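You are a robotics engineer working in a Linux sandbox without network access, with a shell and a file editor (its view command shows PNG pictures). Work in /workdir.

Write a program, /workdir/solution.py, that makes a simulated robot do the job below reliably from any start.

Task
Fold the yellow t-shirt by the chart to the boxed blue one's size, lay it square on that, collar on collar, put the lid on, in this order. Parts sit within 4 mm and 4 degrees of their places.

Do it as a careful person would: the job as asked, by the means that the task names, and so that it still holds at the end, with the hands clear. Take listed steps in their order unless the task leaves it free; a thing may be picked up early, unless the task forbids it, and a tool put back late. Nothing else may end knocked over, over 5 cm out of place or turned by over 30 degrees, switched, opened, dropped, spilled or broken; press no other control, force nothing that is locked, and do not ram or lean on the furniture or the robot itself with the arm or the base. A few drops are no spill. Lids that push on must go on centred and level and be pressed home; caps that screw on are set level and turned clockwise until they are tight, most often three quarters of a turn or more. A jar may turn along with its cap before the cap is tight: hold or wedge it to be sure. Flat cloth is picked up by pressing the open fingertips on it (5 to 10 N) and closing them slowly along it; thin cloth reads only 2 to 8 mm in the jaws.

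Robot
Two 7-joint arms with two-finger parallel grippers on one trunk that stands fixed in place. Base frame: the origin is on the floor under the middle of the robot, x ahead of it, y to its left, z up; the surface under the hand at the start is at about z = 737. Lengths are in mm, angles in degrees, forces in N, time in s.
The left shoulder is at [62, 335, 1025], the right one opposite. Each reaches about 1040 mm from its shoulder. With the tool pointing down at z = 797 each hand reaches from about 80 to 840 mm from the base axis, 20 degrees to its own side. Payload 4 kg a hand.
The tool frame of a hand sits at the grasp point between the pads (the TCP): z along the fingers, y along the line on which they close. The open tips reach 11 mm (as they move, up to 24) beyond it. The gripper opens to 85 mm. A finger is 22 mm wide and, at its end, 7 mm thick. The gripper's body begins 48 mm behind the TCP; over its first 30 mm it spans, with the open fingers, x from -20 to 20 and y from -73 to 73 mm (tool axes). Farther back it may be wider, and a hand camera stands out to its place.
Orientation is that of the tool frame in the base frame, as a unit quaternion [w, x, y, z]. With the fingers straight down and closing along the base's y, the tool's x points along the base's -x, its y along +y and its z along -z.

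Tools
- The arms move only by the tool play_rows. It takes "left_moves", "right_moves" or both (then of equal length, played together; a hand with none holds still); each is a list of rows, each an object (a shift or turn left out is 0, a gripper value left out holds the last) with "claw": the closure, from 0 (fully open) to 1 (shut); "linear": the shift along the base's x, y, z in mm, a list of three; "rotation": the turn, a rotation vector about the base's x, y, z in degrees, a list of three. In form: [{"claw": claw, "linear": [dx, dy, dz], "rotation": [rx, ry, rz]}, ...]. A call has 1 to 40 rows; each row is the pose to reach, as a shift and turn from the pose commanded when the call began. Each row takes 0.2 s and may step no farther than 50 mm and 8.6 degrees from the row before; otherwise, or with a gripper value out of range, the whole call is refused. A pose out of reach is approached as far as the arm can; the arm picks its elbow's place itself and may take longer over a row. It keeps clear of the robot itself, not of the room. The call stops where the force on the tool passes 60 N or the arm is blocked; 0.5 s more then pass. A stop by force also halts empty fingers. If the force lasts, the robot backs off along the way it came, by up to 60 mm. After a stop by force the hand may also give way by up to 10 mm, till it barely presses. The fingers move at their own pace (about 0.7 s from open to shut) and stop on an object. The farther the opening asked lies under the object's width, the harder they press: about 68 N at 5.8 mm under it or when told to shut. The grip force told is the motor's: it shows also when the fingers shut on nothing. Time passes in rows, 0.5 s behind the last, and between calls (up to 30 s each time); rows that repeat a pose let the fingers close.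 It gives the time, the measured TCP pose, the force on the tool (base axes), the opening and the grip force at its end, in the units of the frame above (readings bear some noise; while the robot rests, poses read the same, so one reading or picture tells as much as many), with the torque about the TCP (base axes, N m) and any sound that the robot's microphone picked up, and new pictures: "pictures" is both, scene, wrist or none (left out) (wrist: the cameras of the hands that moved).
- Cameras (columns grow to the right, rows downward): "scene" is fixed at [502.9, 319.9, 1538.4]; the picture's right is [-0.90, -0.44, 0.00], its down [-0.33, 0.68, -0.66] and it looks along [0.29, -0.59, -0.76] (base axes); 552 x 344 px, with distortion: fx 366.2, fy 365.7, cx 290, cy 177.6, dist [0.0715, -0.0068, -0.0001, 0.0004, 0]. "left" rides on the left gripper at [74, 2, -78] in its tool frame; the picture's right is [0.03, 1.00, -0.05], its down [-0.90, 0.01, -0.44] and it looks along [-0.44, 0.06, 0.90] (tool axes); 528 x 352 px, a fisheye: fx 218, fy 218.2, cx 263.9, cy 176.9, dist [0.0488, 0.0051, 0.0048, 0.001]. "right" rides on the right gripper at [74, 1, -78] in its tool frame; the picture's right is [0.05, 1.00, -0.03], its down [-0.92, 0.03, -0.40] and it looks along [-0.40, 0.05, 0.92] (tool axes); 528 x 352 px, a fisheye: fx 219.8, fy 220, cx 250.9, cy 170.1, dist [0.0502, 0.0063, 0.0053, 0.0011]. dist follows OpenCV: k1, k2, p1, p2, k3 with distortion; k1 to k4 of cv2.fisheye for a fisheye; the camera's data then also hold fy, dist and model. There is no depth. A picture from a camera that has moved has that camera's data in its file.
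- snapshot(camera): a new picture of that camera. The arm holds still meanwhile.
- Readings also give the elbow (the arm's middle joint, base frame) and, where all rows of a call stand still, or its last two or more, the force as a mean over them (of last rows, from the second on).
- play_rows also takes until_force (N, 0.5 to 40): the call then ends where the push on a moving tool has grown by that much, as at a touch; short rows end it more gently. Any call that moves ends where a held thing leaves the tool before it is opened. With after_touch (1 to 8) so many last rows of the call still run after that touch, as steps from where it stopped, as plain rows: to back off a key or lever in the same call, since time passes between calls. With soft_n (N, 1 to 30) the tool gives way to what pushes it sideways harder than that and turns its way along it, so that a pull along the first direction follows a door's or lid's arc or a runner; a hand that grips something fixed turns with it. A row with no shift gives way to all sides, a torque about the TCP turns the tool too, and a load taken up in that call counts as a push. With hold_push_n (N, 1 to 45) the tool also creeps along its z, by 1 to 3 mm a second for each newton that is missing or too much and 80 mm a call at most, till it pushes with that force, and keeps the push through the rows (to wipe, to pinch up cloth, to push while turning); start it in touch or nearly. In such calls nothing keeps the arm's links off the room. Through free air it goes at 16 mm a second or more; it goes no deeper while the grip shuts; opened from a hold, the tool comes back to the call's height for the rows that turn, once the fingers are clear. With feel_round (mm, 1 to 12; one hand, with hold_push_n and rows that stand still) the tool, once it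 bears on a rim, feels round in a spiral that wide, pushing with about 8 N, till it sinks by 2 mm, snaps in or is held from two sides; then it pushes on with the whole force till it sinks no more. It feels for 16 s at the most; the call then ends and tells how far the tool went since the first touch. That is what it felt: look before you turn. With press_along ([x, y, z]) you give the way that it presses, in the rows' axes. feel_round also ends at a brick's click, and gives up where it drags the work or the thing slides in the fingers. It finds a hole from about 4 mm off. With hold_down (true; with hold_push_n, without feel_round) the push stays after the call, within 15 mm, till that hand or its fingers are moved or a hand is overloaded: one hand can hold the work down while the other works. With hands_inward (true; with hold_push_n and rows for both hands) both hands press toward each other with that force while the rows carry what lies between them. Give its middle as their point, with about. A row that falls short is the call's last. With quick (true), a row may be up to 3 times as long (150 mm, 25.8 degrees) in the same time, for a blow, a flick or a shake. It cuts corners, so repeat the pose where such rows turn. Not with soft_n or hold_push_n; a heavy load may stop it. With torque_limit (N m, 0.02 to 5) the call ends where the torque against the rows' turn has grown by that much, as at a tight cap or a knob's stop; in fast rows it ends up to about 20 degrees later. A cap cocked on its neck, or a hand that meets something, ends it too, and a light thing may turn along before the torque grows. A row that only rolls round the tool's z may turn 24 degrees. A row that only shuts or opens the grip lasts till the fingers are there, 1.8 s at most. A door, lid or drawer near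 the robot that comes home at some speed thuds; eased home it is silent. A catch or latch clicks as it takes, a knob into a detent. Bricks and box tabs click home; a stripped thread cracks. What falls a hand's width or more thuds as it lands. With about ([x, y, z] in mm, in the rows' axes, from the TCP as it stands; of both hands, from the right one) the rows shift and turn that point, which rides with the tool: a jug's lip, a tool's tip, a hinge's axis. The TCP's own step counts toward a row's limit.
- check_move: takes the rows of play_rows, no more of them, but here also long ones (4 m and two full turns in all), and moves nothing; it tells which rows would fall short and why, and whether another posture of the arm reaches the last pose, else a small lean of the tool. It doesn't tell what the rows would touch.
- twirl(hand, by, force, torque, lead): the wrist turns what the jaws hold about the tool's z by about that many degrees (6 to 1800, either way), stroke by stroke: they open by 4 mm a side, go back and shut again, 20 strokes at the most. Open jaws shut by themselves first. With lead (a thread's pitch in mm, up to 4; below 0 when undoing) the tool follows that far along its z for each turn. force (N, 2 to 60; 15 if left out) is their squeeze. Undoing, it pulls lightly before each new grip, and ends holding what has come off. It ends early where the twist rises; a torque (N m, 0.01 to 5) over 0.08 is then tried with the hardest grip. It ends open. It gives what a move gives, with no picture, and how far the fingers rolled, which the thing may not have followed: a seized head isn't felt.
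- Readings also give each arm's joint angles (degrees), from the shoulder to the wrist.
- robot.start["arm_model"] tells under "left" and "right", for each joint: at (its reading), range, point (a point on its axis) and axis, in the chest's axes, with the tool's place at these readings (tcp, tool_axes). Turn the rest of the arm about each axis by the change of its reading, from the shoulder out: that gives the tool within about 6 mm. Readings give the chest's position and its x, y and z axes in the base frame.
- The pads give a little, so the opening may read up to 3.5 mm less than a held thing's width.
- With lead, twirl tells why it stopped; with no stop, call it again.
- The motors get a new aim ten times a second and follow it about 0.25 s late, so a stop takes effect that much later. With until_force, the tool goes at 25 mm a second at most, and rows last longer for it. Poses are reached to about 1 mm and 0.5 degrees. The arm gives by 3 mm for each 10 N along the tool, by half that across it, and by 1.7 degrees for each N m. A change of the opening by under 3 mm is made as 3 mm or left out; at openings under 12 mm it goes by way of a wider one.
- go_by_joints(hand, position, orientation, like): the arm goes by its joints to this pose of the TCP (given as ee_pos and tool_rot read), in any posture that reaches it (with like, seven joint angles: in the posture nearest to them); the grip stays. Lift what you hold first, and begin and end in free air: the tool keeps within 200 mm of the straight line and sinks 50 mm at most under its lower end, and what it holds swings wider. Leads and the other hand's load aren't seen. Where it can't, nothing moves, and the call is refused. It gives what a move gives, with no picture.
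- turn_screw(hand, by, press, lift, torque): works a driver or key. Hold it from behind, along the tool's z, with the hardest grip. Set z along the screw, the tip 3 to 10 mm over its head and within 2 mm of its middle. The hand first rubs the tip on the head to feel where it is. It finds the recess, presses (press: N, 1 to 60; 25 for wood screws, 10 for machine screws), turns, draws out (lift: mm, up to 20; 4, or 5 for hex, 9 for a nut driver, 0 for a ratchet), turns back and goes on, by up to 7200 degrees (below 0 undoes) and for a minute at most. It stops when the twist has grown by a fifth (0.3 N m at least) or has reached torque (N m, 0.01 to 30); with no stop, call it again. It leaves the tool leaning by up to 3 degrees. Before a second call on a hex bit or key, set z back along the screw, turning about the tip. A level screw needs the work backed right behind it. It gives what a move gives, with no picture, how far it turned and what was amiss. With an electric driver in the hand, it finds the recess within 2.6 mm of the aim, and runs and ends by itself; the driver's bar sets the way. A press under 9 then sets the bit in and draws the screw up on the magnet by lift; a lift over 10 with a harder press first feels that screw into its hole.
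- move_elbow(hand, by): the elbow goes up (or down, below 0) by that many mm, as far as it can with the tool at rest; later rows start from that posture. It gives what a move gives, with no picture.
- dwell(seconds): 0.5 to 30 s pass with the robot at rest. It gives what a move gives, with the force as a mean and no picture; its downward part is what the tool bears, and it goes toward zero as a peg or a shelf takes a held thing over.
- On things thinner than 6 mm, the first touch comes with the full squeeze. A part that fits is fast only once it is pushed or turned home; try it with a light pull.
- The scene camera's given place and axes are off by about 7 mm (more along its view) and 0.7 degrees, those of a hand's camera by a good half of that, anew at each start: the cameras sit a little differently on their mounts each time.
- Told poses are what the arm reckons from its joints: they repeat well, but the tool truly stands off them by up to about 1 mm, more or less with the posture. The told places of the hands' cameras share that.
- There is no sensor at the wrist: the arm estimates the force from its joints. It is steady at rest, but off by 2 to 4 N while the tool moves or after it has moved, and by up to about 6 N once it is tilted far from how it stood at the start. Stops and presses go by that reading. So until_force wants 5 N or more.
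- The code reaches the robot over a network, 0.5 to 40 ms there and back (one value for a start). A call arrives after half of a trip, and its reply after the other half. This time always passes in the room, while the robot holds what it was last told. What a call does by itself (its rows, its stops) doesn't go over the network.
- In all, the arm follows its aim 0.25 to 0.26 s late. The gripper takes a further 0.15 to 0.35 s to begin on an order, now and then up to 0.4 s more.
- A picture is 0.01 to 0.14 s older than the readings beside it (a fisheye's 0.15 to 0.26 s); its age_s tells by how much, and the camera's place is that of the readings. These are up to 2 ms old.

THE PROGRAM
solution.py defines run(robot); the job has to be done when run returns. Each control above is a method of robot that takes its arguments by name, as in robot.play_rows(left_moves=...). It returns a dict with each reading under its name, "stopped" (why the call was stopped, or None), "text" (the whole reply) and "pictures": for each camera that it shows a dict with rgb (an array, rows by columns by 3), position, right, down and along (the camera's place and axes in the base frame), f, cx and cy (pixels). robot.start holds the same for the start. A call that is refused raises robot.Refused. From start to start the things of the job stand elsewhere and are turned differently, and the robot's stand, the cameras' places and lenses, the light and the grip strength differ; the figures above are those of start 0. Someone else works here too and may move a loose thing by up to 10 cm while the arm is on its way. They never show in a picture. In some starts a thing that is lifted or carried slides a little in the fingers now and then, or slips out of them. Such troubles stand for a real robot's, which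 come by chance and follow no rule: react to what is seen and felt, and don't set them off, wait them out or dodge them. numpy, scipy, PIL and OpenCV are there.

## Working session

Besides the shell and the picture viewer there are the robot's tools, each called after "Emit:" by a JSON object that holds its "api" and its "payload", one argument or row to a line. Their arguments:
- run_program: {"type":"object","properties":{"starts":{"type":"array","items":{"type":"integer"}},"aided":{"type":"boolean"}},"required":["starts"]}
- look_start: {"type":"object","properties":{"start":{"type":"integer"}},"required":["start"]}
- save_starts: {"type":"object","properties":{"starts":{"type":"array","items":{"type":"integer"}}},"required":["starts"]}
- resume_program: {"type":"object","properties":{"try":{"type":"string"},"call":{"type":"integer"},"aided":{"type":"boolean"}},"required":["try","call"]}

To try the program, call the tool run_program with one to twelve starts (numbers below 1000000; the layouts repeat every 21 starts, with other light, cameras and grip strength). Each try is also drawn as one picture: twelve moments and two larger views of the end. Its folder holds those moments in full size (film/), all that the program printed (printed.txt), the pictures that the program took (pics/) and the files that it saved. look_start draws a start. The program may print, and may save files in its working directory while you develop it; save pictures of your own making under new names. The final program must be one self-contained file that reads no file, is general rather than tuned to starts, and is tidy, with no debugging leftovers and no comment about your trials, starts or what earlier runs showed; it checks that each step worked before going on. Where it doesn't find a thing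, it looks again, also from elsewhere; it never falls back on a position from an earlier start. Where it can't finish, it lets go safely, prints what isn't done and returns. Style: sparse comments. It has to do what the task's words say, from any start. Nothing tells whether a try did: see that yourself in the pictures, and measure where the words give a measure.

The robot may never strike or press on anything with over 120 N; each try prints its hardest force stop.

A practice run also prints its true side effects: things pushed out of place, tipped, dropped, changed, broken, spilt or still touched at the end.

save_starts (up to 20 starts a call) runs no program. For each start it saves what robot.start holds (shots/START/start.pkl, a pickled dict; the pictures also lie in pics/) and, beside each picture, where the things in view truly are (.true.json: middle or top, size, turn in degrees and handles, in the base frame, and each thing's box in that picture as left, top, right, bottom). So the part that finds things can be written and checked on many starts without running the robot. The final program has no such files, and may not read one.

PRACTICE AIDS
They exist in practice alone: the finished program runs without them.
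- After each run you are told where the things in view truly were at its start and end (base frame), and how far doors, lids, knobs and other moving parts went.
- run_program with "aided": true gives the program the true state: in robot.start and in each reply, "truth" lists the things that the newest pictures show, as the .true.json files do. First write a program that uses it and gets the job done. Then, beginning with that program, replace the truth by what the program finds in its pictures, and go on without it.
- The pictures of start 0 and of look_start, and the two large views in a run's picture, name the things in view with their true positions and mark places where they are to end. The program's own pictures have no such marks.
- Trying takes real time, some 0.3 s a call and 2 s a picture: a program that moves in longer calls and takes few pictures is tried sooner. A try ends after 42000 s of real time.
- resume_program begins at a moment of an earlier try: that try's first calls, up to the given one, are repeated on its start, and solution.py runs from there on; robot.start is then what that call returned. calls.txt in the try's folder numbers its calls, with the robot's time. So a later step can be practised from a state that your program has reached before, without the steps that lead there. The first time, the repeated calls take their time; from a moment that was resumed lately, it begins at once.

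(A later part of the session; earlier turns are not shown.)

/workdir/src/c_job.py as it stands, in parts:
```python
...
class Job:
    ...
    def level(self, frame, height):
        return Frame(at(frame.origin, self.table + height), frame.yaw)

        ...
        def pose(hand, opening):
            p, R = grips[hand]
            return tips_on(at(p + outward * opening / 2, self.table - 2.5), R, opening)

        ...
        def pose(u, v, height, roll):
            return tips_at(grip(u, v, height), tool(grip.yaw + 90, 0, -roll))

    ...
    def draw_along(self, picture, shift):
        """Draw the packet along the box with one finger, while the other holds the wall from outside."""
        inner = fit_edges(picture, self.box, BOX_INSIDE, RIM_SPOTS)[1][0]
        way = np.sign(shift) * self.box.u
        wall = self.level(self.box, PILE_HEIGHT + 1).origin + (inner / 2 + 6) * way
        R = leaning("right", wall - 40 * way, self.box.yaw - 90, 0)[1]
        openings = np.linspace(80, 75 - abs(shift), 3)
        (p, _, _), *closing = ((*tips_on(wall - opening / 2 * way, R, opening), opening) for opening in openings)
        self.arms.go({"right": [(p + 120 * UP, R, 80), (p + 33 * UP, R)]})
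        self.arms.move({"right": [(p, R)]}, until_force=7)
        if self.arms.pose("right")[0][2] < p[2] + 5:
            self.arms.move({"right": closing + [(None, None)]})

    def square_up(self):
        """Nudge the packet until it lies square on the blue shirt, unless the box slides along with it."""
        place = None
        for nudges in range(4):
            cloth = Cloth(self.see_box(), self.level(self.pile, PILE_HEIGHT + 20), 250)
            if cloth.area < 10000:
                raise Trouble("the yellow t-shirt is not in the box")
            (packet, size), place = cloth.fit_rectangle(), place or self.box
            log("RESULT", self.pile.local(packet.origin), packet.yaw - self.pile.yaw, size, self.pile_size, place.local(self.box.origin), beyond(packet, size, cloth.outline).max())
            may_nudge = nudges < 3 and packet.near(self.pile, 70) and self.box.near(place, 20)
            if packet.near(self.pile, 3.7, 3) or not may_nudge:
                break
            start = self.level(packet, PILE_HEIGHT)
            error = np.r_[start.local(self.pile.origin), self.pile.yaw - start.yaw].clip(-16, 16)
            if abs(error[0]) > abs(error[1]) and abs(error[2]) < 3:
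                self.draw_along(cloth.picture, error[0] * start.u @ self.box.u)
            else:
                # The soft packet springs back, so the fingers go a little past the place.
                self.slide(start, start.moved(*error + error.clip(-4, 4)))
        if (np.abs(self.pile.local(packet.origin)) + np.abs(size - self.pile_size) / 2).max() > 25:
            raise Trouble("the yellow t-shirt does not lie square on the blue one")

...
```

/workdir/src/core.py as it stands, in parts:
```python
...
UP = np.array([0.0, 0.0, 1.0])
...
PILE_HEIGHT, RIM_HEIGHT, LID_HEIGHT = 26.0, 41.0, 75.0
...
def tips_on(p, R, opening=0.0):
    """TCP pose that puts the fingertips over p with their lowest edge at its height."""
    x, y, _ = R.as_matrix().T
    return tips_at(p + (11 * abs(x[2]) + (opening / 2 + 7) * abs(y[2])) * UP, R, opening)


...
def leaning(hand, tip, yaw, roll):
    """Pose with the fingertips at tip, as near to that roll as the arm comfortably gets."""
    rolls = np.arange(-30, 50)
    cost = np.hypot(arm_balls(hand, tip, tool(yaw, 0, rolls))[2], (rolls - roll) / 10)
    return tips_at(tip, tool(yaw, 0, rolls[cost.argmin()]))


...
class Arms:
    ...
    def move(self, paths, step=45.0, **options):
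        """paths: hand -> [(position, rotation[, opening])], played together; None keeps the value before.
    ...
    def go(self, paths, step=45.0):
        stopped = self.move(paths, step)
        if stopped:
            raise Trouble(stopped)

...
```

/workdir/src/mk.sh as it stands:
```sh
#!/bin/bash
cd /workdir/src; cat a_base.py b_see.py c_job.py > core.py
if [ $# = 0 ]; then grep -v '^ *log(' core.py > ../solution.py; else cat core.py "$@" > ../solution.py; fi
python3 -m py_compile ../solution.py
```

```bash
cd /workdir; cat src/a_base.py
```

```text
"""Fold the yellow t-shirt, lay it on the blue one in the gift box and put the lid on."""
from itertools import product
from typing import NamedTuple

import cv2
import numpy as np
from scipy import ndimage
from scipy.optimize import least_squares
from scipy.spatial import cKDTree
from scipy.spatial.transform import Rotation as Rot

UP = np.array([0.0, 0.0, 1.0])
SIDE = {"left": 1, "right": -1}
OTHER = {"left": "right", "right": "left"}
SHOULDER = {hand: np.array([60.0, 330.0 * s, 1025.0]) for hand, s in SIDE.items()}
UPPER_ARM, FOREARM, WRIST_TO_TIP = 421.0, 314.0, 334.0
WRIST_NEAREST, WRIST_REACH = 290.0, 712.0
ROUGH_TABLE_Z = 737.0
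PILE_HEIGHT, RIM_HEIGHT, LID_HEIGHT = 26.0, 41.0, 75.0
BOX_INSIDE = np.array([201.0, 177.0])
RIM_SPOTS = np.arange(16, 73, 8)
OVERHANG = 48.0
LAY_SHIFT = 2.5
LID_LIFT = 98.0
PULL_STEPS = 5
STEER_STEP = PULL_STEPS + 7


class Trouble(Exception):
    """A step that could not be done."""


# ---------------------------------------------------------------- geometry

def unit(v):
    return np.asarray(v, float) / np.linalg.norm(v)


def heading(yaw):
    return np.array([np.cos(np.radians(yaw)), np.sin(np.radians(yaw)), 0.0])


def azimuth(v):
    return np.degrees(np.arctan2(v[1], v[0]))


def wrap(angle, period=360.0):
    return (angle + period / 2) % period - period / 2


def at(p, z):
    return np.array([p[0], p[1], z], float)


class Frame:
    """A place on a level plane, with u along its yaw and v to the left of that."""

    def __init__(self, origin, yaw=0.0):
        self.origin, self.yaw = np.array(origin, float), float(yaw)
        self.u, self.v = heading(yaw), heading(yaw + 90)

    def __call__(self, u=0.0, v=0.0, height=0.0):
        return self.origin + np.multiply.outer(u, self.u) + np.multiply.outer(v, self.v) + height * UP

    def local(self, p):
        return np.stack([(p - self.origin) @ self.u, (p - self.origin) @ self.v], -1)

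    def moved(self, u=0.0, v=0.0, turn=0.0, height=0.0):
        return Frame(self(u, v, height), self.yaw + turn)

    def near(self, other, shift, turn=180):
        return np.linalg.norm(self.local(other.origin)) < shift and abs(wrap(self.yaw - other.yaw, 180)) < turn


def tool(yaw, pitch=0.0, roll=0.0):
    """Fingers down, camera toward yaw; pitch swings the tips toward yaw, roll toward yaw + 90."""
    angles = np.stack(np.broadcast_arrays(yaw, roll, -pitch), -1)
    return Rot.from_euler("ZXY", angles, degrees=True) * Rot.from_euler("x", 180, degrees=True)


def tip_reach(opening):
    return np.sqrt(57.0 ** 2 - (opening / 2 - 6) ** 2) - 32.7


def tips_at(p, R, opening=0.0):
    """TCP pose that puts the middle of the fingertips at p."""
    return p - R.apply([0, 0, tip_reach(opening)]), R


def tips_of(p, R):
    return p + R.apply([0, 0, tip_reach(0)])


def wrist_of(p, R):
    return tips_of(p, R) - R.apply([0, 0, WRIST_TO_TIP])


def tips_on(p, R, opening=0.0):
    """TCP pose that puts the fingertips over p with their lowest edge at its height."""
    x, y, _ = R.as_matrix().T
    return tips_at(p + (11 * abs(x[2]) + (opening / 2 + 7) * abs(y[2])) * UP, R, opening)


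def fold_path(grip, way, radius, pull, lift, landing):
    """Points that draw grip back by pull, carry it over a crease that lies radius along way, and slide on."""
    angle = np.linspace(0, np.pi, 11)
    along = np.r_[np.linspace(0, -pull, PULL_STEPS, endpoint=False), radius * (1 - np.cos(angle)) - pull]
    height = np.r_[0, [lift] * (PULL_STEPS - 1), np.linspace(lift, landing, 11) + 0.73 * radius * np.sin(angle)]
    points = grip + np.outer(along, way) + np.outer(height, UP)
    return np.vstack([points, points[-1] + 35 * way])


# ---------------------------------------------------------------- arms

def arm_balls(hand, tip, R):
    """For each fingertip pose: balls that cover the arm, and how far the elbow and the wrist are strained."""
    x, _, z = R.as_matrix().transpose(2, 0, 1)
    wrist = tip - WRIST_TO_TIP * z
    span = np.linalg.norm(wrist - SHOULDER[hand], axis=1, keepdims=True)
    line = (wrist - SHOULDER[hand]) / span
    along = np.minimum((span ** 2 + UPPER_ARM ** 2 - FOREARM ** 2) / (2 * span), UPPER_ARM - 1)
    up = UP - line * line[:, 2:]
    up /= np.linalg.norm(up, axis=1, keepdims=True)
    elbow = SHOULDER[hand] + along * line + np.sqrt(UPPER_ARM ** 2 - along ** 2) * up
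    parts = ((20, 0, 20), (100, 0, 48), (160, -12, 52), (220, 0, 46), (280, 0, 48), (102, 78, 28), (225, 60, 42))
    balls = [(tip - back * z + out * x, radius) for back, out, radius in parts]
    balls += [(wrist + s * (elbow - wrist), 52) for s in np.linspace(0, 1, 6)]
    bend = np.degrees((np.cross(z, wrist - elbow) * np.cross(line, up)).sum(1) / FOREARM)
    strain = np.hypot((span - span.clip(WRIST_NEAREST, WRIST_REACH))[:, 0] / 6, (18 - bend).clip(0) / 14)
    return np.stack([c for c, _ in balls], 1), np.array([r for _, r in balls]), strain


def easy_pitch(hand, points, yaw, wish=0):
    """The pitch near wish with which the fingertips reach the points and 50 mm over them, and its cost."""
    pitches = np.arange(-20, 50)
    R = tool(yaw, pitches)
    strain = np.max([arm_balls(hand, p + rise * UP, R)[2] for p in points for rise in (0, 50)], 0)
    cost = np.hypot(strain, (pitches - wish) / 40)
    return pitches[cost.argmin()], cost.min()


def leaning(hand, tip, yaw, roll):
    """Pose with the fingertips at tip, as near to that roll as the arm comfortably gets."""
    rolls = np.arange(-30, 50)
    cost = np.hypot(arm_balls(hand, tip, tool(yaw, 0, rolls))[2], (rolls - roll) / 10)
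    return tips_at(tip, tool(yaw, 0, rolls[cost.argmin()]))


def way_in(hand):
    """Offsets by which a hand comes down on its work, from its own side."""
    return np.array([(-30, 70 * SIDE[hand], 120), (0, 0, 60)], float)


class Track(NamedTuple):
    """Fingertip points, with the wished (pitch, roll) at evenly spread nodes and how many degrees each may give."""
    points: np.ndarray
    yaw: float
    tilts: list
    give: list

    def rotations(self, x):
        nodes = np.array(self.tilts) + np.array(self.give) * x.reshape(-1, 2)
        places = np.linspace(0, len(nodes) - 1, len(self.points))
        return tool(self.yaw, *(np.interp(places, range(len(nodes)), tilt) for tilt in nodes.T))


def plan_tracks(tracks, margin):
    """The cost and the poses of hand -> Track, tilted so as to stay in reach with the arms that far apart."""
    sizes = [2 * len(tracks[hand].tilts) for hand in SIDE]

    def rotations(x):
        return {hand: tracks[hand].rotations(part) for hand, part in zip(SIDE, np.split(x, sizes[:1]))}

    def error(x):
        arms = []
        for hand, R in rotations(x).items():
            points = tracks[hand].points
            tips = np.vstack([points[0] + way_in(hand), points, points[-1] + 50 * UP])
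            arms.append(arm_balls(hand, tips, R[np.r_[0, 0, :len(points), -1]]))
        (left, radii, strain_left), (right, _, strain_right) = arms
        gaps = np.linalg.norm(left[:, :, None] - right[:, None], axis=-1) - radii[:, None] - radii
        changes = [np.diff(part.reshape(-1, 2), axis=0).ravel() for part in np.split(x, sizes[:1])]
        return np.concatenate([x, *changes, strain_left, strain_right, (margin - gaps.min((1, 2))).clip(0) / 15])

    guesses = [np.repeat(pitch, sizes) * np.resize([1, 0], sum(sizes)) for pitch in ((0, 0), (0.4, 1.1), (1.1, 0.4))]
    best = min((least_squares(error, x, ftol=1e-3, max_nfev=30) for x in guesses), key=lambda fit: fit.cost)
    return best.cost, {hand: list(map(tips_on, tracks[hand].points, R)) for hand, R in rotations(best.x).items()}


def forward(model, joints):
    R, t, points = np.eye(3), np.zeros(3), []
    for angle, zero, point, axis in zip(joints, model["at"], model["point"], model["axis"]):
        points.append(R @ point + t)
        turn = cv2.Rodrigues(np.radians(angle - zero) * np.array(axis))[0]
        R, t = R @ turn, t + R @ (point - turn @ point)
    return R @ model["tcp"] + t, R @ np.array(model["tool_axes"]).T, points


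class Arms:
    """Moves the hands through absolute poses and keeps the latest readings."""

    def __init__(self, robot):
        self.robot, self.now = robot, dict(robot.start)
        self.aim = {hand: self.pose(hand) for hand in SIDE}
        self.shut = {hand: False for hand in SIDE}
        self.camera_error = {hand: np.zeros(3) for hand in SIDE}

    def call(self, name, **args):
        reply = getattr(self.robot, name)(**args)
        self.now.update(reply)
        return reply

    def pose(self, hand):
        return np.array(self.now[hand + "_ee_pos"], float), Rot.from_quat(np.roll(self.now[hand + "_tool_rot"], -1))

    def opening(self, hand):
        return self.now[hand + "_opening"]

    def holds(self, hand):
        return self.shut[hand] and self.opening(hand) > 0.1

    def move(self, paths, step=45.0, **options):
        """paths: hand -> [(position, rotation[, opening])], played together; None keeps the value before.

        Returns why the move stopped early, or None."""
        rows, turn_step = {hand: [self.aim[hand]] for hand in paths}, min(step / 4, 8)
        for k in range(max(map(len, paths.values()))):
            legs = {}
            for hand, path in paths.items():
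                (p0, R0), (p, R, *grip) = rows[hand][-1][:2], path[min(k, len(path) - 1)]
                shift = np.zeros(3) if p is None else p - p0
                turn = np.zeros(3) if R is None else (R * R0.inv()).as_rotvec(degrees=True)
                legs[hand] = p0, R0, shift, turn, grip
                if grip:
                    self.shut[hand] = grip == [0]
            count = max(max(np.linalg.norm(leg[2]) / step, np.linalg.norm(leg[3]) / turn_step) for leg in legs.values())
            for s in np.linspace(0, 1, int(count) + 2)[1:]:
                for hand, (p0, R0, shift, turn, grip) in legs.items():
                    rows[hand].append((p0 + s * shift, Rot.from_rotvec(s * turn, degrees=True) * R0, *grip))
        stopped = None
        for first in range(0, max(map(len, rows.values())) - 1, 40):
            parts = {hand: rows[hand][first:first + 41] for hand in paths}
            moves = {hand + "_moves": [self.row(part[0], *pose) for pose in part[1:]] for hand, part in parts.items()}
            stopped = self.call("play_rows", **moves, **options)["stopped"]
            self.aim.update({hand: part[-1][:2] for hand, part in parts.items()})
            if not stopped and any(np.linalg.norm(self.pose(hand)[0] - self.aim[hand][0]) > 12 for hand in paths):
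                stopped = "a hand fell short"
            if stopped:
                self.aim.update({hand: self.pose(hand) for hand in paths})
                break
        return stopped

    def go(self, paths, step=45.0):
        stopped = self.move(paths, step)
        if stopped:
            raise Trouble(stopped)

    def touch(self, hand, p, R):
        """Move toward the pose and tell whether something was met. The force is noisy, so it has to be met twice."""
        for _ in range(6):
            before = self.pose(hand)[0]
            if not self.move({hand: [(p, R)]}, until_force=6):
                break
            if np.linalg.norm(self.pose(hand)[0] - before) < 4:
                return True
        return False

    def can_follow(self, paths):
        moves = {hand + "_moves": [self.row(self.aim[hand], *pose) for pose in path] for hand, path in paths.items()}
        return "fall short" not in self.robot.check_move(**moves)["text"]

    @staticmethod
    def row(start, p, R, opening=None):
        row = {"linear": (p - start[0]).tolist(), "rotation": (R * start[1].inv()).as_rotvec(degrees=True).tolist()}
        if opening is not None:
            row["claw"] = float(np.clip(1 - opening / 85, 0, 1))
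        return row

    def swing(self, hand, p, yaw):
        """Path to p with the camera toward yaw, turning the way that unwinds the wrist."""
        p0, R0 = self.aim[hand]
        wound = azimuth(p0 - SHOULDER[hand]) - SIDE[hand] * self.now[hand + "_joint angles"][6]
        yaw0 = wound + wrap(azimuth(R0.apply([0, 1, 0])) + 90 - wound)
        return [(p0 + s * (p - p0), tool(yaw0 + s * (yaw - yaw0))) for s in (1 / 3, 2 / 3, 1)]

    def is_twisted(self, hand):
        joints = self.now[hand + "_joint angles"]
        return joints[5] < 0 or abs(joints[4]) > 100

    def go_elbow_up(self, hand, p, R):
        model, chest = self.robot.start["arm_model"][hand], np.array(self.now["chest position"])
        line = unit(wrist_of(p, R) - SHOULDER[hand])
        normal = Rot.from_rotvec(-SIDE[hand] * np.radians(10) * line).apply(unit(np.cross(UP, line)))

        def error(joints):
            tcp, axes, points = forward(model, joints)
            return np.r_[tcp + chest - p, 100 * (axes - R.as_matrix()).ravel(), 0.3 * (points[3] - points[1]) @ normal]

        bounds = [-175, -126, -175, 2, -175, 0, -270], [175, 126, 175, 145, 175, 117, 270]
        fits = [least_squares(error, [-SIDE[hand] * azimuth(line), 45, 0, 80, 0, 60, roll], bounds=bounds, max_nfev=60)
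                for roll in (-90, 90)]
        like = wrap(min(fits, key=lambda fit: fit.cost).x)
        try:
            self.call("go_by_joints", hand=hand, position=p.tolist(), orientation=np.roll(R.as_quat(), 1).tolist(),
                      like=like.tolist())
            self.aim[hand] = self.pose(hand)
        except self.robot.Refused:
            self.move({hand: [(p, R)]})

    def pictures(self, *cameras):
        self.call("dwell", seconds=0.5)
        return [self.picture(camera, self.call("snapshot", camera=camera)) for camera in cameras]

    def picture(self, camera, reply):
        data = reply["pictures"][camera]
        if camera not in SIDE:
            return Picture(data)
        p, R = self.pose(camera)
        position = data["position"] - R.apply(self.camera_error[camera])
        return Picture({**data, "position": position}, (p, R, self.opening(camera)))
```

```bash
cd /workdir; cat src/b_see.py; cat src/dbg.py
```

```text
# ---------------------------------------------------------------- pictures

class Picture:
    """A camera's picture and data; `clear` marks the pixels that its own gripper does not hide."""

    def __init__(self, data, gripper=None):
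        self.data, self.rgb = data, np.asarray(data["rgb"], np.float32)
        self.position = np.array(data["position"], float)
        self.axes = np.array([data["right"], data["down"], data["along"]], float)
        self.clear = np.ones(self.rgb.shape[:2], np.uint8)
        if gripper:
            self.hide(*gripper)
            rows, columns = np.indices(self.clear.shape)
            off_axis = np.hypot(rows - data["cy"], columns - data["cx"]) / self.clear.shape[1]
            # The dark grey gripper sets the white balance.
            grey = self.rgb[ndimage.binary_erosion(self.clear == 0, iterations=6) & (off_axis < 0.39)]
            grey = grey[grey.sum(1) <= np.median(grey.sum(1))].mean(0) + 6
            self.rgb = self.rgb * (grey.mean() / grey)
            self.clear[off_axis > 0.48] = 0

    def hide(self, p, R, opening):
        gap = opening / 2
        blocks = ((13, gap - 4, gap + 10, -24, tip_reach(opening)), (18, gap - 4, gap + 24, -42, -24),
                  (22, 0, 70, -70, -50))
        for half_x, y0, y1, z0, z1 in blocks:
            block = np.mgrid[-half_x:half_x:4j, y0:y1:4j, z0:z1:4j].reshape(3, -1).T
            for side in (1, -1):
                outline = cv2.convexHull(self.project(p + R.apply(block * (1, side, 1))).astype(np.int32))
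                cv2.fillConvexPoly(self.clear, outline, 0)

    def project(self, points):
        x, y, z = np.moveaxis((points - self.position) @ self.axes.T, -1, 0)
        k = self.data["dist"]
        if self.data["model"] == "fisheye":
            r = np.hypot(x, y) + 1e-9
            angle = np.arctan2(r, z)
            scale = angle * np.polyval([*k[::-1], 1], angle ** 2) / r
            x, y = x * scale, y * scale
        else:
            x, y = x / np.maximum(z, 1), y / np.maximum(z, 1)
            r2 = np.minimum(x * x + y * y, 4)
            scale = 1 + r2 * (k[0] + r2 * (k[1] + r2 * k[4]))
            x, y = (x * scale + 2 * k[2] * x * y + k[3] * (r2 + 2 * x * x),
                    y * scale + 2 * k[3] * x * y + k[2] * (r2 + 2 * y * y))
        return np.stack([self.data["f"] * x + self.data["cx"], self.data["fy"] * y + self.data["cy"]], -1)


class Colours:
    """What a picture shows at a 2D array of points, as log colour ratios."""

    def __init__(self, picture, points):
        pixels = np.clip(picture.project(points), -9, 9999).astype(np.float32)
        self.rgb = cv2.remap(picture.rgb, pixels, None, cv2.INTER_LINEAR)
        r, g, b = np.moveaxis(np.log(self.rgb + 10), -1, 0)
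        self.light, self.blueness, self.pinkness = g, b - r, (np.minimum(r, b + 0.1) - g).clip(0)
        self.yellow = (np.minimum(r, g) - b > 0.3) & (r - g < 0.45) & (self.rgb[..., 1] > 35)
        self.pink = (self.pinkness > 0.15) & (self.rgb[..., 0] > 50)
        self.seen = (cv2.remap(picture.clear, pixels, None, cv2.INTER_NEAREST) > 0) | self.yellow | self.pink


class TopView(Colours):
    """A picture redrawn as seen from above on a frame's plane; rows go along u, columns along v."""

    def __init__(self, picture, frame, radius, res):
        self.picture, self.frame, self.res = picture, frame, res
        steps = np.arange(-(radius // res), radius // res + 1) * res
        self.u, self.v = np.meshgrid(steps, steps, indexing="ij")
        self.points = frame(self.u, self.v)
        super().__init__(picture, self.points)

    def depth(self, mask):
        return ndimage.distance_transform_edt(mask) * self.res

    def blob(self, mask):
        """The largest patch of the mask, without holes."""
        labels, count = ndimage.label(ndimage.binary_opening(ndimage.binary_closing(mask, iterations=2), iterations=2))
        if not count:
            return labels > 0
        return ndimage.binary_fill_holes(labels == 1 + np.bincount(labels.ravel())[1:].argmax())

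    def match(self, image, shape, yaws):
        """Where the pattern shape(u, v) best fits the image."""
        best = -np.inf, None
        for yaw in yaws:
            kernel = shape(*np.moveaxis(Frame(self.frame.origin, yaw).local(self.points), -1, 0)).astype(np.float32)
            margin = min(min(i.min(), len(kernel) - 1 - i.max()) for i in np.nonzero(kernel))
            kernel = kernel[margin:len(kernel) - margin, margin:len(kernel) - margin] / kernel[kernel > 0].sum()
            score = cv2.filter2D(image.astype(np.float32), -1, kernel, borderType=cv2.BORDER_CONSTANT)
            if score.max() > best[0]:
                best = score.max(), Frame(self.points.reshape(-1, 3)[score.argmax()], yaw)
        return best[1]


# Half of a flat t-shirt's outline, from the middle of the hem: hem corner, armpit, cuff, cuff, collar.
HALF_SHIRT = np.array([(0, 136), (209, 136), (192, 174), (268, 219), (361, 46)], float)
SHIRT = np.vstack([HALF_SHIRT, (350, 0), HALF_SHIRT[::-1] * (1, -1)])
# Points of that outline, and how far the cloth may fall short of each. A small tuck opens when its side is folded.
SHIRT_MARKS = np.array([(0, 136, 35), (70, 136, 11), (245, 205, 11), (361, 46, 11)], float)
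SHIRT_MIDDLE = 180.0


def along_outline(corners, step=2.0):
    sides = zip(corners, np.roll(corners, -1, 0))
    return np.vstack([np.linspace(a, b, int(np.linalg.norm(b - a) / step) + 1, endpoint=False) for a, b in sides])


def inside(corners, u, v):
    result = np.zeros(np.shape(u), bool)
    for (u0, v0), (u1, v1) in zip(corners, np.roll(corners, -1, 0)):
        if v0 != v1:
            result ^= ((v0 > v) != (v1 > v)) & (u < u0 + (v - v0) * (u1 - u0) / (v1 - v0))
    return result


class Cloth:
    """The yellow cloth as one picture shows it."""

    def __init__(self, picture, frame, radius=380):
        self.picture = picture
        self.view = view = TopView(picture, frame, radius, 2.0)
        self.mask = view.blob(view.yellow)
        self.area = self.mask.sum() * view.res ** 2
        border = self.mask & ~ndimage.binary_erosion(self.mask)
        in_sight = border & ndimage.binary_erosion(view.seen, iterations=2)
        self.whole = in_sight.sum() > 0.9 * border.sum()
        self.points, self.outline = view.points[self.mask], view.points[in_sight]

    def gap(self, points):
        """How far each point lies from the cloth."""
        return cKDTree(self.points[:, :2]).query(points[..., :2])[0]

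    def room(self, points):
        """How far each point lies from the box and the lid."""
        pink = self.view.points[ndimage.binary_opening(self.view.pink)]
        return np.minimum(cKDTree(pink[:, :2]).query(points[..., :2])[0], 300)

    def has_moved(self, picture):
        points = Cloth(picture, self.view.frame).points
        rays = picture.position - points
        gaps = self.gap(np.array([points + height * rays / rays[:, 2:] for height in range(-10, 51, 10)]))
        return (gaps.min(0) > 12).sum() > 200

    def stray(self, points):
        """The small shift that takes the outline onto the points; none if they do not fit it."""
        if len(points) < 40:
            return np.zeros(3)
        shifts = np.mgrid[-30:31:1.5, -30:31:1.5, :1].reshape(3, -1).T
        misfit = cKDTree(self.outline[:, :2]).query((points - shifts[:, None])[..., :2])[0].clip(0, 6).mean(1)
        log("stray", len(points), misfit.min())
        return shifts[misfit.argmin()] * (misfit.min() < 4)

    def fit_shirt(self, expected=None):
        """The frame at the hem's middle and the scale of the flat shirt that fits most of the outline."""
        guesses = [expected] if expected else []
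        view = TopView(self.picture, self.view.frame, 420, 7.0)
        evidence = view.yellow - 0.2 * view.seen
        for first in range(-80, 80, 20):
            middle = view.match(evidence, lambda u, v: inside(SHIRT, u + SHIRT_MIDDLE, v), range(first, first + 20, 5))
            guesses.append(middle.moved(-SHIRT_MIDDLE))
        model, outline = cKDTree(along_outline(SHIRT, 1.0)), self.outline[::3]

        def error(x, guess):
            return np.r_[model.query(guess.moved(*x[:3]).local(outline) / (1 + x[3] / 100))[0], [x[3] / 3] * 20]

        fits = []
        for guess in guesses:
            x = np.zeros(4)
            for spread in (12, 6, 3):
                fit = least_squares(error, x, args=(guess,), loss="arctan", f_scale=spread, x_scale=10, max_nfev=30)
                x = fit.x
            fits.append((fit.cost - len(outline) * (guess is expected), guess.moved(*x[:3]), 1 + x[3] / 100))
        return min(fits, key=lambda fit: fit[0])[1:]

    def fit_rectangle(self):
        return fit_rectangle(self.outline, self.view.frame.yaw)


def beyond(frame, size, points):
    """How far each point lies outside a rectangle."""
    return (np.abs(frame.local(points)) - np.asarray(size) / 2).max(-1)


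def fit_rectangle(outline, yaw):
    """The frame, turned near yaw, and the length and width of the rectangle that fits an outline."""
    centre, _, angle = cv2.minAreaRect(outline[:, :2].astype(np.float32))
    guess = Frame(at(centre, outline[0, 2]), yaw + wrap(angle - yaw, 90))
    x = np.r_[0, 0, 0, np.ptp(guess.local(outline), axis=0) - 6]
    x = least_squares(lambda x: beyond(guess.moved(*x[:3]), x[3:], outline), x, loss="cauchy", f_scale=4).x
    return guess.moved(*x[:3]), x[3:] + 2


def fit_edges(picture, frame, size, spots):
    """Fit the four lines of a rectangle's sides to where pink first begins on the way outward.

    Returns the frame, the size and the share of the spots along the sides that agree."""
    spots, size = np.r_[-spots, spots], np.array(size, float)
    for reach in (18, 6, 4):
        across = np.arange(-reach - 4, reach + 4.1, 0.5)
        rows, offsets = [], []
        for k in range(4):
            side, half = frame.moved(turn=90 * k), size[k % 2] / 2
            strips = [Colours(picture, side(*np.meshgrid(half + across, spots + d))) for d in (-3, -1, 1, 3)]
            pinkness = np.mean([strip.pinkness for strip in strips], 0)
            step = ndimage.gaussian_filter1d(pinkness, 2.5, axis=1, order=1)[:, 8:-8]
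            for spot, line, seen in zip(spots, step, strips[1].seen):
                i = np.argmax(line > max(0.35 * line.max(), 0.005))
                i += line[i:i + 15].argmax()
                if line[i] > 0.005 and seen[i + 2:i + 15].all():
                    rows.append([*heading(90 * k)[:2], -np.radians(spot), (1 - k % 2) / 2, k % 2 / 2])
                    offsets.append(across[i + 8])
        if len(rows) < len(spots):
            return frame, size, 0.0
        rows = np.array(rows)
        fit = least_squares(lambda x: np.r_[rows @ x - offsets, x / 100], np.zeros(5), loss="soft_l1", f_scale=0.5)
        frame, size = frame.moved(*fit.x[:3]), size + fit.x[3:]
    return frame, size, (np.abs(fit.fun[:-5]) < 1.5).sum() / (4 * len(spots))


def search(view, evidence, shape):
    """The rough frame of a pattern that is symmetric in u and v."""
    coarse = TopView(view.picture, view.frame, 480, 6.0)
    evidence = cv2.resize(evidence.astype(np.float32), coarse.u.shape, interpolation=cv2.INTER_AREA)
    return coarse.match(evidence, lambda u, v: shape(np.abs(u), np.abs(v)), range(-90, 90, 4))


def lengthwise(frame, size, yaw):
    """The frame turned along the longer side, the way nearer to yaw."""
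    return Frame(frame.origin, yaw + wrap(frame.yaw + 90 * np.argmax(size) - yaw, 180))


def find_box(picture, frame):
    """The frame of the box's rim, or None."""
    def rim(u, v):
        out = np.maximum(u - 103, v - 91)
        return (1 - (out / 11) ** 2).clip(0) - 0.2 * (out < -15)

    view = TopView(picture, frame, 482, 2.0)
    ridge = ndimage.white_tophat(ndimage.gaussian_filter(view.pinkness, 0.7), 7) * (view.rgb[..., 0] > 40)
    fits = []
    for scale in (1, 0.92, 1.08):
        guess = search(view, ((ridge - 0.04) / 0.08).clip(0, 1), lambda u, v: rim(u / scale, v / scale))
        fits.append(fit_edges(picture, guess, scale * BOX_INSIDE, RIM_SPOTS))
    box, size, support = max(fits, key=lambda fit: max(fit[2], 0.8))
    if support > 0.55 and np.abs(np.sort(size)[::-1] / BOX_INSIDE - 1).max() < 0.16:
        return lengthwise(box, size, frame.yaw)
    return None


def fit_ribbon(picture, guess):
    """The frame of the ribbon's cross, or None, and the ribbon's width."""
    cross, widths, support = fit_edges(picture, guess, (16, 16), np.arange(40, 89, 6))
    return cross if support > 0.4 and np.abs(widths - 16).max() < 6 else None, widths.mean()


def find_lid(picture, frame):
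    """The frame of the ribbon's cross on the lid, or None."""
    def top(u, v):
        out, ribbon = np.maximum(u - 110, v - 98), np.minimum(u, v) < 8
        return (out < 0) * (1 - 5.0 * ribbon)

    view = TopView(picture, frame, 482, 2.0)
    lid, _ = fit_ribbon(picture, search(view, view.pink, top))
    if not lid:
        return None
    strip = np.meshgrid(np.arange(30.0, 150), (-60, -40, -20, 20, 40, 60))
    runs = [np.cumprod(Colours(picture, lid.moved(turn=90 * k)(*strip)).pink.mean(0) > 0.4).sum() for k in range(4)]
    return lengthwise(lid, np.minimum(runs[:2], runs[2:]), frame.yaw)


def find_pile(picture, box):
    """The blue shirt's frame, with u toward its collar, and its size; None if the box shows none."""
    view = TopView(picture, box.moved(height=PILE_HEIGHT - RIM_HEIGHT - 5), 120, 1.5)
    within = beyond(view.frame, (204, 180), view.points) < 0
    blueness = ndimage.gaussian_filter(view.blueness, 1)
    paper, blue = np.percentile(blueness[within], (12, 65))
    if blue - paper < 0.12:
        return None
    mask = view.blob(within & (blueness > (paper + blue) / 2))
    pile, size = fit_rectangle(view.points[mask & ~ndimage.binary_erosion(mask)], box.yaw)
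    u, v = np.moveaxis(pile.local(view.points), -1, 0)
    seams = ndimage.black_tophat(ndimage.gaussian_filter(view.light, 1), 15)
    far, near = (seams[(view.depth(mask) > 12) & (np.abs(v) < 45) & (s * u > 30)].mean() for s in (1, -1))
    return pile.moved(turn=180 * (near > 1.3 * far)), size


def find_edge(picture, frame):
    """A frame on the table's near edge, with u onto the table; looked for on the robot's side of the given frame."""
    best = 0.0, None
    across, along = np.meshgrid(np.arange(-220.0, 60), np.arange(-300.0, 301, 4))
    for turn in np.arange(-14, 14.1, 0.5):
        colours = Colours(picture, frame.moved(turn=turn)(across, along))
        bare = ndimage.binary_erosion(colours.seen & ~colours.yellow & ~colours.pink, np.ones((3, 17)))
        step = ndimage.gaussian_filter1d(colours.blueness, 2, axis=1, order=1)
        score = (np.tanh(step / 0.04) * bare).sum(0) / (bare.sum(0) + 30)
        if score.max() > best[0]:
            best = score.max(), frame.moved(turn=turn).moved(across[0, score.argmax()])
    return best[1] if best[0] > 0.15 else None



# ---- development only
import time as _time, pickle as _pickle, json as _json
_T0 = _time.time(); _LOG = open("log.txt", "w"); TRUTH = {}; _N = [0]
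def log(*a):
    import re
    print(re.sub(r"(\.\d\d)\d+", r"\1", " ".join(map(str, a))).replace("array", ""), file=_LOG, flush=True)
_call, _move, _picture = Arms.call, Arms.move, Arms.picture
def _c(self, name, **k):
    r = _call(self, name, **k); _N[0] += 1
    for t in r.get("truth", []) or []: TRUTH[t["name"].split()[0]] = t
    if name == "go_by_joints": log(f"#{_N[0]} JUMP", k["hand"], np.round(k["like"]), r[k["hand"] + "_joint angles"])
    if name == "snapshot" and r.get("truth"): log(f"#{_N[0]} snap {k}", [list(t.values())[1:] for t in r["truth"] if t["name"].startswith("yellow")], [(t["centre"], t["yaw"], t["tilt"]) for t in r["truth"] if "tilt" in t])
    return r
def _m(self, paths, step=45.0, **k):
    import sys
    s = _move(self, paths, step, **k); f = sys._getframe(1)
    if f.f_code.co_name == "go": f = f.f_back
    log(f"#{_N[0]} [{_time.time()-_T0:.0f}s t={self.now['t']:.1f}] {f.f_code.co_name}:{f.f_lineno} stop={s}")
    if s and "force on the tool changed" not in s: log("   TEXT", [l for l in self.now["text"].splitlines() if "row" in l or "reach" in l or "left the" in l])
    for h in paths: log("      ", h, self.pose(h)[0], "F", self.now[h + "_ft_force"], "o", self.opening(h), self.now[h + "_gripper_force"], "q", np.round(self.now[h + "_joint angles"]).astype(int))
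    return s
def _p(self, camera, reply):
    gripper = (*self.pose(camera), self.opening(camera)) if camera in SIDE else None
    r = _picture(self, camera, reply)
    _pickle.dump((r.data, gripper, dict(TRUTH)), open(f"p{_N[0]:03d}_{camera}.pkl", "wb"))
    return r
Arms.call, Arms.move, Arms.picture = _c, _m, _p

def tilt_of(R):
    y, r, p = (R * Rot.from_euler("x", 180, degrees=True)).as_euler("ZXY", degrees=True); return round(-p), round(r)
_can = Arms.can_follow
def _cf(self, paths):
    ok = _can(self, paths); _N[0] += 1; log(f"#{_N[0]} can", ok); return ok
Arms.can_follow = _cf
np.set_printoptions(precision=1, suppress=True, linewidth=200, legacy="1.25")
Frame.__repr__ = lambda f: f"F({f.origin}, {f.yaw:.1f})"
def _trace(owner, name):
    get, put = (owner.__getitem__, owner.__setitem__) if isinstance(owner, dict) else (lambda n: getattr(owner, n), lambda n, v: setattr(owner, n, v))
    fn = get(name)
    def w(*a, **k):
        if owner is Job:
            log(f"#{_N[0]} >>> {name}")
            plain = lambda v: ("F", v.origin, v.yaw) if isinstance(v, Frame) else v
            _pickle.dump(({n: plain(v) for n, v in vars(a[0]).items() if n not in ("arms", "first", "lid_grip", "ribbon")}, a[0].arms.camera_error), open(f"state{_N[0]:03d}.pk", "wb"))
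        try: r = fn(*a, **k)
        except Exception:
            import traceback; log("EXC", traceback.format_exc()); raise
        log(f"#{_N[0]} === {name} ->", r); return r
    put(name, w)
for _n in "find_box find_lid find_pile find_edge fit_ribbon".split(): _trace(globals(), _n)
for _n in "fit_shirt fit_rectangle has_moved".split(): _trace(Cloth, _n)
for _n in "survey calibrate spread stroke fold_side fold_hem slide pick_up clamp lay_in square_up grip_lid carry_lid put_lid_on".split():
    if hasattr(Job, _n): _trace(Job, _n)
```

Emit:
{"api": "resume_program", "payload": {
  "try": "041_start630011",
  "call": 119
}}

```text
start 630011: the program ran to its end; ended at 264 s after 31 calls; force stops 0; side effects: none; picture: runs/043_start630011/film.png
truly, at the start (base frame, mm): yellow baby t-shirt middle [671.0, -281.0, 743.0], its own corners (two of the hem, then the upper outer ends) [[604.0, -247.0, 749.0], [586.0, -71.0, 744.0], [853.0, -155.0, 740.0], [623.0, -503.0, 742.0]], the middle of its top edge [800.0, -370.0, 741.0], 97% lying open; white bow lid middle [310.0, -735.0, 788.0], turned -126.0 degrees; folded blue baby t-shirt middle [436.0, -544.0, 755.0]; baby gift box middle [438.0, -544.0, 758.0], turned -131.0 degrees
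truly, at the end (base frame, mm): yellow baby t-shirt middle [417.0, -528.0, 777.0], its own corners (two of the hem, then the upper outer ends) [[502.0, -564.0, 774.0], [453.0, -608.0, 775.0], [458.0, -501.0, 779.0], [401.0, -566.0, 778.0]], the middle of its top edge [475.0, -598.0, 771.0], 27% lying open; white bow lid middle [310.0, -735.0, 788.0], turned -126.0 degrees; folded blue baby t-shirt middle [430.0, -539.0, 755.0]; baby gift box middle [432.0, -539.0, 758.0], turned -131.0 degrees
```

Emit:
{"api": "resume_program", "payload": {
  "try": "041_start630012",
  "call": 105
}}

```text
start 630012: the program ran to its end; ended at 225 s after 27 calls; force stops 0; side effects: none; picture: runs/044_start630012/film.png
truly, at the start (base frame, mm): yellow baby t-shirt middle [737.0, 105.0, 752.0], its own corners (two of the hem, then the upper outer ends) [[552.0, -26.0, 752.0], [559.0, 243.0, 754.0], [830.0, 312.0, 753.0], [820.0, -107.0, 753.0]], the middle of its top edge [898.0, 101.0, 751.0], 100% lying open; white bow lid middle [736.0, -530.0, 803.0], turned -76.0 degrees
truly, at the end (base frame, mm): yellow baby t-shirt middle [727.0, -246.0, 787.0], its own corners (two of the hem, then the upper outer ends) [[814.0, -189.0, 793.0], [815.0, -263.0, 778.0], [733.0, -214.0, 783.0], [736.0, -297.0, 779.0]], the middle of its top edge [818.0, -240.0, 788.0], 26% lying open; white bow lid middle [736.0, -530.0, 803.0], turned -76.0 degrees; folded blue baby t-shirt middle [735.0, -248.0, 765.0]; baby gift box middle [738.0, -247.0, 770.0], turned -84.0 degrees
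```

Emit:
{"api": "resume_program", "payload": {
  "try": "039_start210006",
  "call": 115
}}

```text
start 210006: the program ran to its end; ended at 255 s after 33 calls; force stops 0; side effects: none; picture: runs/045_start210006/film.png
truly, at the start (base frame, mm): yellow baby t-shirt middle [718.0, 85.0, 746.0], its own corners (two of the hem, then the upper outer ends) [[524.0, -30.0, 744.0], [618.0, 137.0, 765.0], [807.0, 291.0, 743.0], [790.0, -125.0, 745.0]], the middle of its top edge [872.0, 80.0, 744.0], 95% lying open; white bow lid middle [670.0, -517.0, 793.0], turned -76.0 degrees; folded blue baby t-shirt middle [681.0, -263.0, 759.0]; baby gift box middle [683.0, -262.0, 762.0], turned -93.0 degrees
truly, at the end (base frame, mm): yellow baby t-shirt middle [665.0, -265.0, 779.0], its own corners (two of the hem, then the upper outer ends) [[766.0, -228.0, 779.0], [748.0, -306.0, 773.0], [671.0, -236.0, 781.0], [668.0, -301.0, 770.0]], the middle of its top edge [749.0, -268.0, 791.0], 25% lying open; white bow lid middle [670.0, -517.0, 793.0], turned -76.0 degrees; folded blue baby t-shirt middle [671.0, -269.0, 758.0]; baby gift box middle [676.0, -268.0, 762.0], turned -92.0 degrees
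```

```bash
cd /workdir/runs; for d in 043_* 044_* 045_*; do echo $d; grep -E "RESULT|>>> slide|draw_along" -A1 $d/log.txt | grep -v "^--" | cut -c1-170; done
```

```text
043_start630011
RESULT [-5.7 -1.7] -2.95 [168.5 149.9] [160.5 152.8] [0. 0.] 7.80
#13 [680s t=229.4] draw_along:1048 stop=None
       right [ 484.6 -586.6  812.5] F [1.2, 0.7, -0.2] o 80.4 0.1 q [ -4  48  47  96 -41  55 -66]
#14 [689s t=231.4] draw_along:1049 stop=stopped in row 1 (right hand): the force on the tool changed by as much as was asked; the commanded pose now lies on the row's lin
       right [ 486.2 -587.6  789.2] F [0.3, -0.5, 0.4] o 80.4 0.5 q [ -4  50  45  97 -43  52 -64]
RESULT [-5.3 -2.3] -2.42 [168.4 149.6] [160.5 152.8] [-1.5  0.1] 7.80
#19 [701s t=241.1] draw_along:1048 stop=None
       right [ 483.  -584.2  812.7] F [0.3, 0.5, 0.2] o 80.4 0.1 q [ -3  48  47  96 -41  56 -66]
#20 [709s t=243.1] draw_along:1049 stop=stopped in row 1 (right hand): the force on the tool changed by as much as was asked; the commanded pose now lies on the row's lin
       right [ 483.1 -585.   789.6] F [-0.5, -0.2, 0.8] o 80.4 0.2 q [ -4  50  45  97 -42  52 -64]
RESULT [-5.1 -2.1] -2.68 [169.  149.3] [160.5 152.8] [-4.8 -0.3] 8.86
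#25 [721s t=252.4] draw_along:1048 stop=None
       right [ 480.6 -583.3  813.3] F [0.1, 0.4, 1.1] o 80.4 0.1 q [ -4  47  46  96 -41  55 -66]
#26 [730s t=254.5] draw_along:1049 stop=stopped in row 1 (right hand): the force on the tool changed by as much as was asked; the commanded pose now lies on the row's lin
       right [ 481.8 -583.4  789. ] F [0.5, 0.5, -0.8] o 80.4 0.5 q [ -4  49  44  98 -43  52 -64]
RESULT [-4.9 -2.8] -2.36 [168.8 149.9] [160.5 152.8] [-7.6 -0.2] 8.80
#30 === square_up -> None
044_start630012
RESULT [5.5 1.3] -3.08 [176.9 147.6] [162.6 154.8] [0. 0.] 6.31
#12 >>> slide
#13 [630s t=203.9] slide:972 stop=None
RESULT [ 4.6 -1.1] -0.62 [173.7 146.4] [162.6 154.8] [-10.1  -1.4] 7.00
#20 [676s t=214.4] draw_along:1048 stop=None
       right [ 670.  -251.8  822.3] F [0.3, -0.4, 0.7] o 79.9 0.0 q [  4  53  -7  64   6  62 -95]
#21 [691s t=216.3] draw_along:1049 stop=None
       right [ 670.4 -252.1  790.3] F [-0.3, 0.5, 3.1] o 80.3 0.6 q [  4  56  -6  66   6  58 -95]
#22 [705s t=217.4] draw_along:1051 stop=None
       right [ 665.1 -252.5  792.9] F [0.8, 0.7, 1.0] o 70.7 2.4 q [  4  55  -6  67   6  58 -96]
RESULT [ 1.1 -1.4] -0.22 [171.5 145.7] [162.6 154.8] [-15.   -2.3] 8.91
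#26 === square_up -> None
045_start210006
RESULT [11.9  5.3] 0.36 [165.8 150.4] [160.6 152.9] [0. 0.] 9.17
#13 [733s t=223.1] draw_along:1048 stop=None
       right [ 618.9 -258.9  816.1] F [-2.2, -0.1, -0.6] o 80.5 0.1 q [  8  48   1  78   0  55 -99]
#14 [749s t=224.9] draw_along:1049 stop=stopped in row 1 (right hand): the force on the tool changed by as much as was asked; the commanded pose now lies on the row's lin
       right [ 619.7 -259.7  794.9] F [-1.3, -0.2, -0.1] o 80.5 1.1 q [  8  49   1  79  -1  52 -99]
RESULT [11.  5.] 1.20 [164.8 151.7] [160.6 152.9] [0.5 0.6] 9.01
#19 [763s t=234.2] draw_along:1048 stop=None
       right [ 617.6 -259.2  815.2] F [-2.2, 1.8, 0.0] o 80.5 0.1 q [  8  47   3  79  -3  54 -98]
#20 [776s t=236.1] draw_along:1049 stop=None
       right [ 618.  -258.7  784.3] F [-2.3, 1.1, 3.7] o 80.5 0.9 q [  8  50   2  80  -2  50 -98]
#21 [791s t=237.2] draw_along:1051 stop=None
       right [ 609.8 -258.3  787.9] F [-0.4, -0.1, 0.9] o 64.8 1.5 q [  8  49   2  82  -2  49 -99]
RESULT [2.  3.2] -0.47 [160.8 150.6] [160.6 152.9] [-2.3 -0.2] 9.88
#25 >>> slide
#26 [808s t=245.1] slide:972 stop=None
RESULT [2.1 2. ] -1.25 [161.7 150.6] [160.6 152.9] [-6.7 -5.9] 9.83
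#32 === square_up -> None
```

```bash
cd /workdir/src; python3 - <<'E'
s=open('c_job.py').read()
a=s.index('        wall = self.level(self.box, PILE_HEIGHT + 1)')
b=s.index('    def square_up')
s=s[:a]+'''        wall = self.level(self.box, PILE_HEIGHT + 1).origin + inner / 2 * way
        R = leaning("right", wall - 30 * way, self.box.yaw - 90, 0)[1]
        fingers = np.linspace((-72, 11), (abs(shift) - 68, 4), 3)
        (p, _, span), *closing = ((*tips_on(wall + (a + b) / 2 * way, R, b - a), b - a) for a, b in fingers)
        self.arms.go({"right": [(p + 120 * UP, R, span), (p + 33 * UP, R)]})
        self.arms.move({"right": [(p, R)]}, until_force=7)
        if self.arms.pose("right")[0][2] < p[2] + 5:
            self.arms.move({"right": closing + [(None, None)]})
        self.arms.move({"right": [(self.arms.aim["right"][0] + 30 * UP, R)]})

'''+s[b:]
open('c_job.py','w').write(s)
E
./mk.sh dbg.py t6.py
```

```text
(no output)
```

Emit:
{"api": "resume_program", "payload": {
  "try": "041_start630011",
  "call": 119
}}

```text
start 630011: the program ran to its end; ended at 254 s after 29 calls; force stops 0; side effects: none; picture: runs/046_start630011/film.png
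truly, at the start (base frame, mm): yellow baby t-shirt middle [671.0, -281.0, 743.0], its own corners (two of the hem, then the upper outer ends) [[604.0, -247.0, 749.0], [586.0, -71.0, 744.0], [853.0, -155.0, 740.0], [623.0, -503.0, 742.0]], the middle of its top edge [800.0, -370.0, 741.0], 97% lying open; white bow lid middle [310.0, -735.0, 788.0], turned -126.0 degrees; folded blue baby t-shirt middle [436.0, -544.0, 755.0]; baby gift box middle [438.0, -544.0, 758.0], turned -131.0 degrees
truly, at the end (base frame, mm): yellow baby t-shirt middle [420.0, -531.0, 777.0], its own corners (two of the hem, then the upper outer ends) [[502.0, -565.0, 774.0], [455.0, -609.0, 773.0], [460.0, -503.0, 778.0], [404.0, -567.0, 777.0]], the middle of its top edge [480.0, -601.0, 767.0], 27% lying open; white bow lid middle [310.0, -735.0, 788.0], turned -126.0 degrees; folded blue baby t-shirt middle [431.0, -539.0, 755.0]; baby gift box middle [432.0, -538.0, 758.0], turned -131.0 degrees
```

Emit:
{"api": "resume_program", "payload": {
  "try": "041_start630007",
  "call": 119
}}

```text
start 630007: the program ran to its end; ended at 246 s after 28 calls; force stops 0; side effects: none; picture: runs/047_start630007/film.png
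truly, at the start (base frame, mm): yellow baby t-shirt middle [641.0, -327.0, 747.0], its own corners (two of the hem, then the upper outer ends) [[558.0, -255.0, 753.0], [571.0, -113.0, 748.0], [832.0, -215.0, 746.0], [577.0, -544.0, 746.0]], the middle of its top edge [765.0, -426.0, 745.0], 96% lying open; white bow lid middle [264.0, -776.0, 797.0], turned -130.0 degrees
truly, at the end (base frame, mm): yellow baby t-shirt middle [389.0, -573.0, 780.0], its own corners (two of the hem, then the upper outer ends) [[478.0, -599.0, 781.0], [437.0, -663.0, 778.0], [420.0, -551.0, 779.0], [378.0, -604.0, 772.0]], the middle of its top edge [454.0, -630.0, 778.0], 28% lying open; white bow lid middle [264.0, -776.0, 797.0], turned -130.0 degrees; folded blue baby t-shirt middle [397.0, -580.0, 759.0]; baby gift box middle [398.0, -580.0, 764.0], turned -127.0 degrees
```

Emit:
{"api": "resume_program", "payload": {
  "try": "039_start210006",
  "call": 115
}}

```text
start 210006: the program ran to its end; ended at 235 s after 21 calls; force stops 0; side effects: none; picture: runs/048_start210006/film.png
truly, at the start (base frame, mm): yellow baby t-shirt middle [718.0, 85.0, 746.0], its own corners (two of the hem, then the upper outer ends) [[524.0, -30.0, 744.0], [618.0, 137.0, 765.0], [807.0, 291.0, 743.0], [790.0, -125.0, 745.0]], the middle of its top edge [872.0, 80.0, 744.0], 95% lying open; white bow lid middle [670.0, -517.0, 793.0], turned -76.0 degrees; folded blue baby t-shirt middle [681.0, -263.0, 759.0]; baby gift box middle [683.0, -262.0, 762.0], turned -93.0 degrees
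truly, at the end (base frame, mm): yellow baby t-shirt middle [673.0, -258.0, 780.0], its own corners (two of the hem, then the upper outer ends) [[775.0, -225.0, 779.0], [754.0, -300.0, 773.0], [679.0, -227.0, 791.0], [674.0, -295.0, 775.0]], the middle of its top edge [757.0, -262.0, 792.0], 25% lying open; white bow lid middle [670.0, -517.0, 793.0], turned -76.0 degrees; folded blue baby t-shirt middle [680.0, -263.0, 758.0]; baby gift box middle [686.0, -262.0, 762.0], turned -92.0 degrees
```

Emit:
{"api": "resume_program", "payload": {
  "try": "040_start420018",
  "call": 115
}}

```text
start 420018: the program ran to its end; ended at 235 s after 21 calls; force stops 0; side effects: none; picture: runs/049_start420018/film.png
truly, at the start (base frame, mm): yellow baby t-shirt middle [727.0, -61.0, 749.0], its own corners (two of the hem, then the upper outer ends) [[676.0, -111.0, 770.0], [571.0, 93.0, 761.0], [851.0, 122.0, 748.0], [755.0, -284.0, 746.0]], the middle of its top edge [874.0, -98.0, 747.0], 92% lying open; white bow lid middle [570.0, -663.0, 796.0], turned -95.0 degrees; folded blue baby t-shirt middle [567.0, -365.0, 762.0]; baby gift box middle [569.0, -365.0, 765.0], turned -106.0 degrees
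truly, at the end (base frame, mm): yellow baby t-shirt middle [548.0, -361.0, 784.0], its own corners (two of the hem, then the upper outer ends) [[645.0, -343.0, 785.0], [617.0, -416.0, 778.0], [573.0, -333.0, 788.0], [547.0, -401.0, 781.0]], the middle of its top edge [635.0, -384.0, 777.0], 27% lying open; white bow lid middle [570.0, -663.0, 796.0], turned -95.0 degrees; folded blue baby t-shirt middle [560.0, -364.0, 761.0]; baby gift box middle [561.0, -364.0, 765.0], turned -106.0 degrees
```

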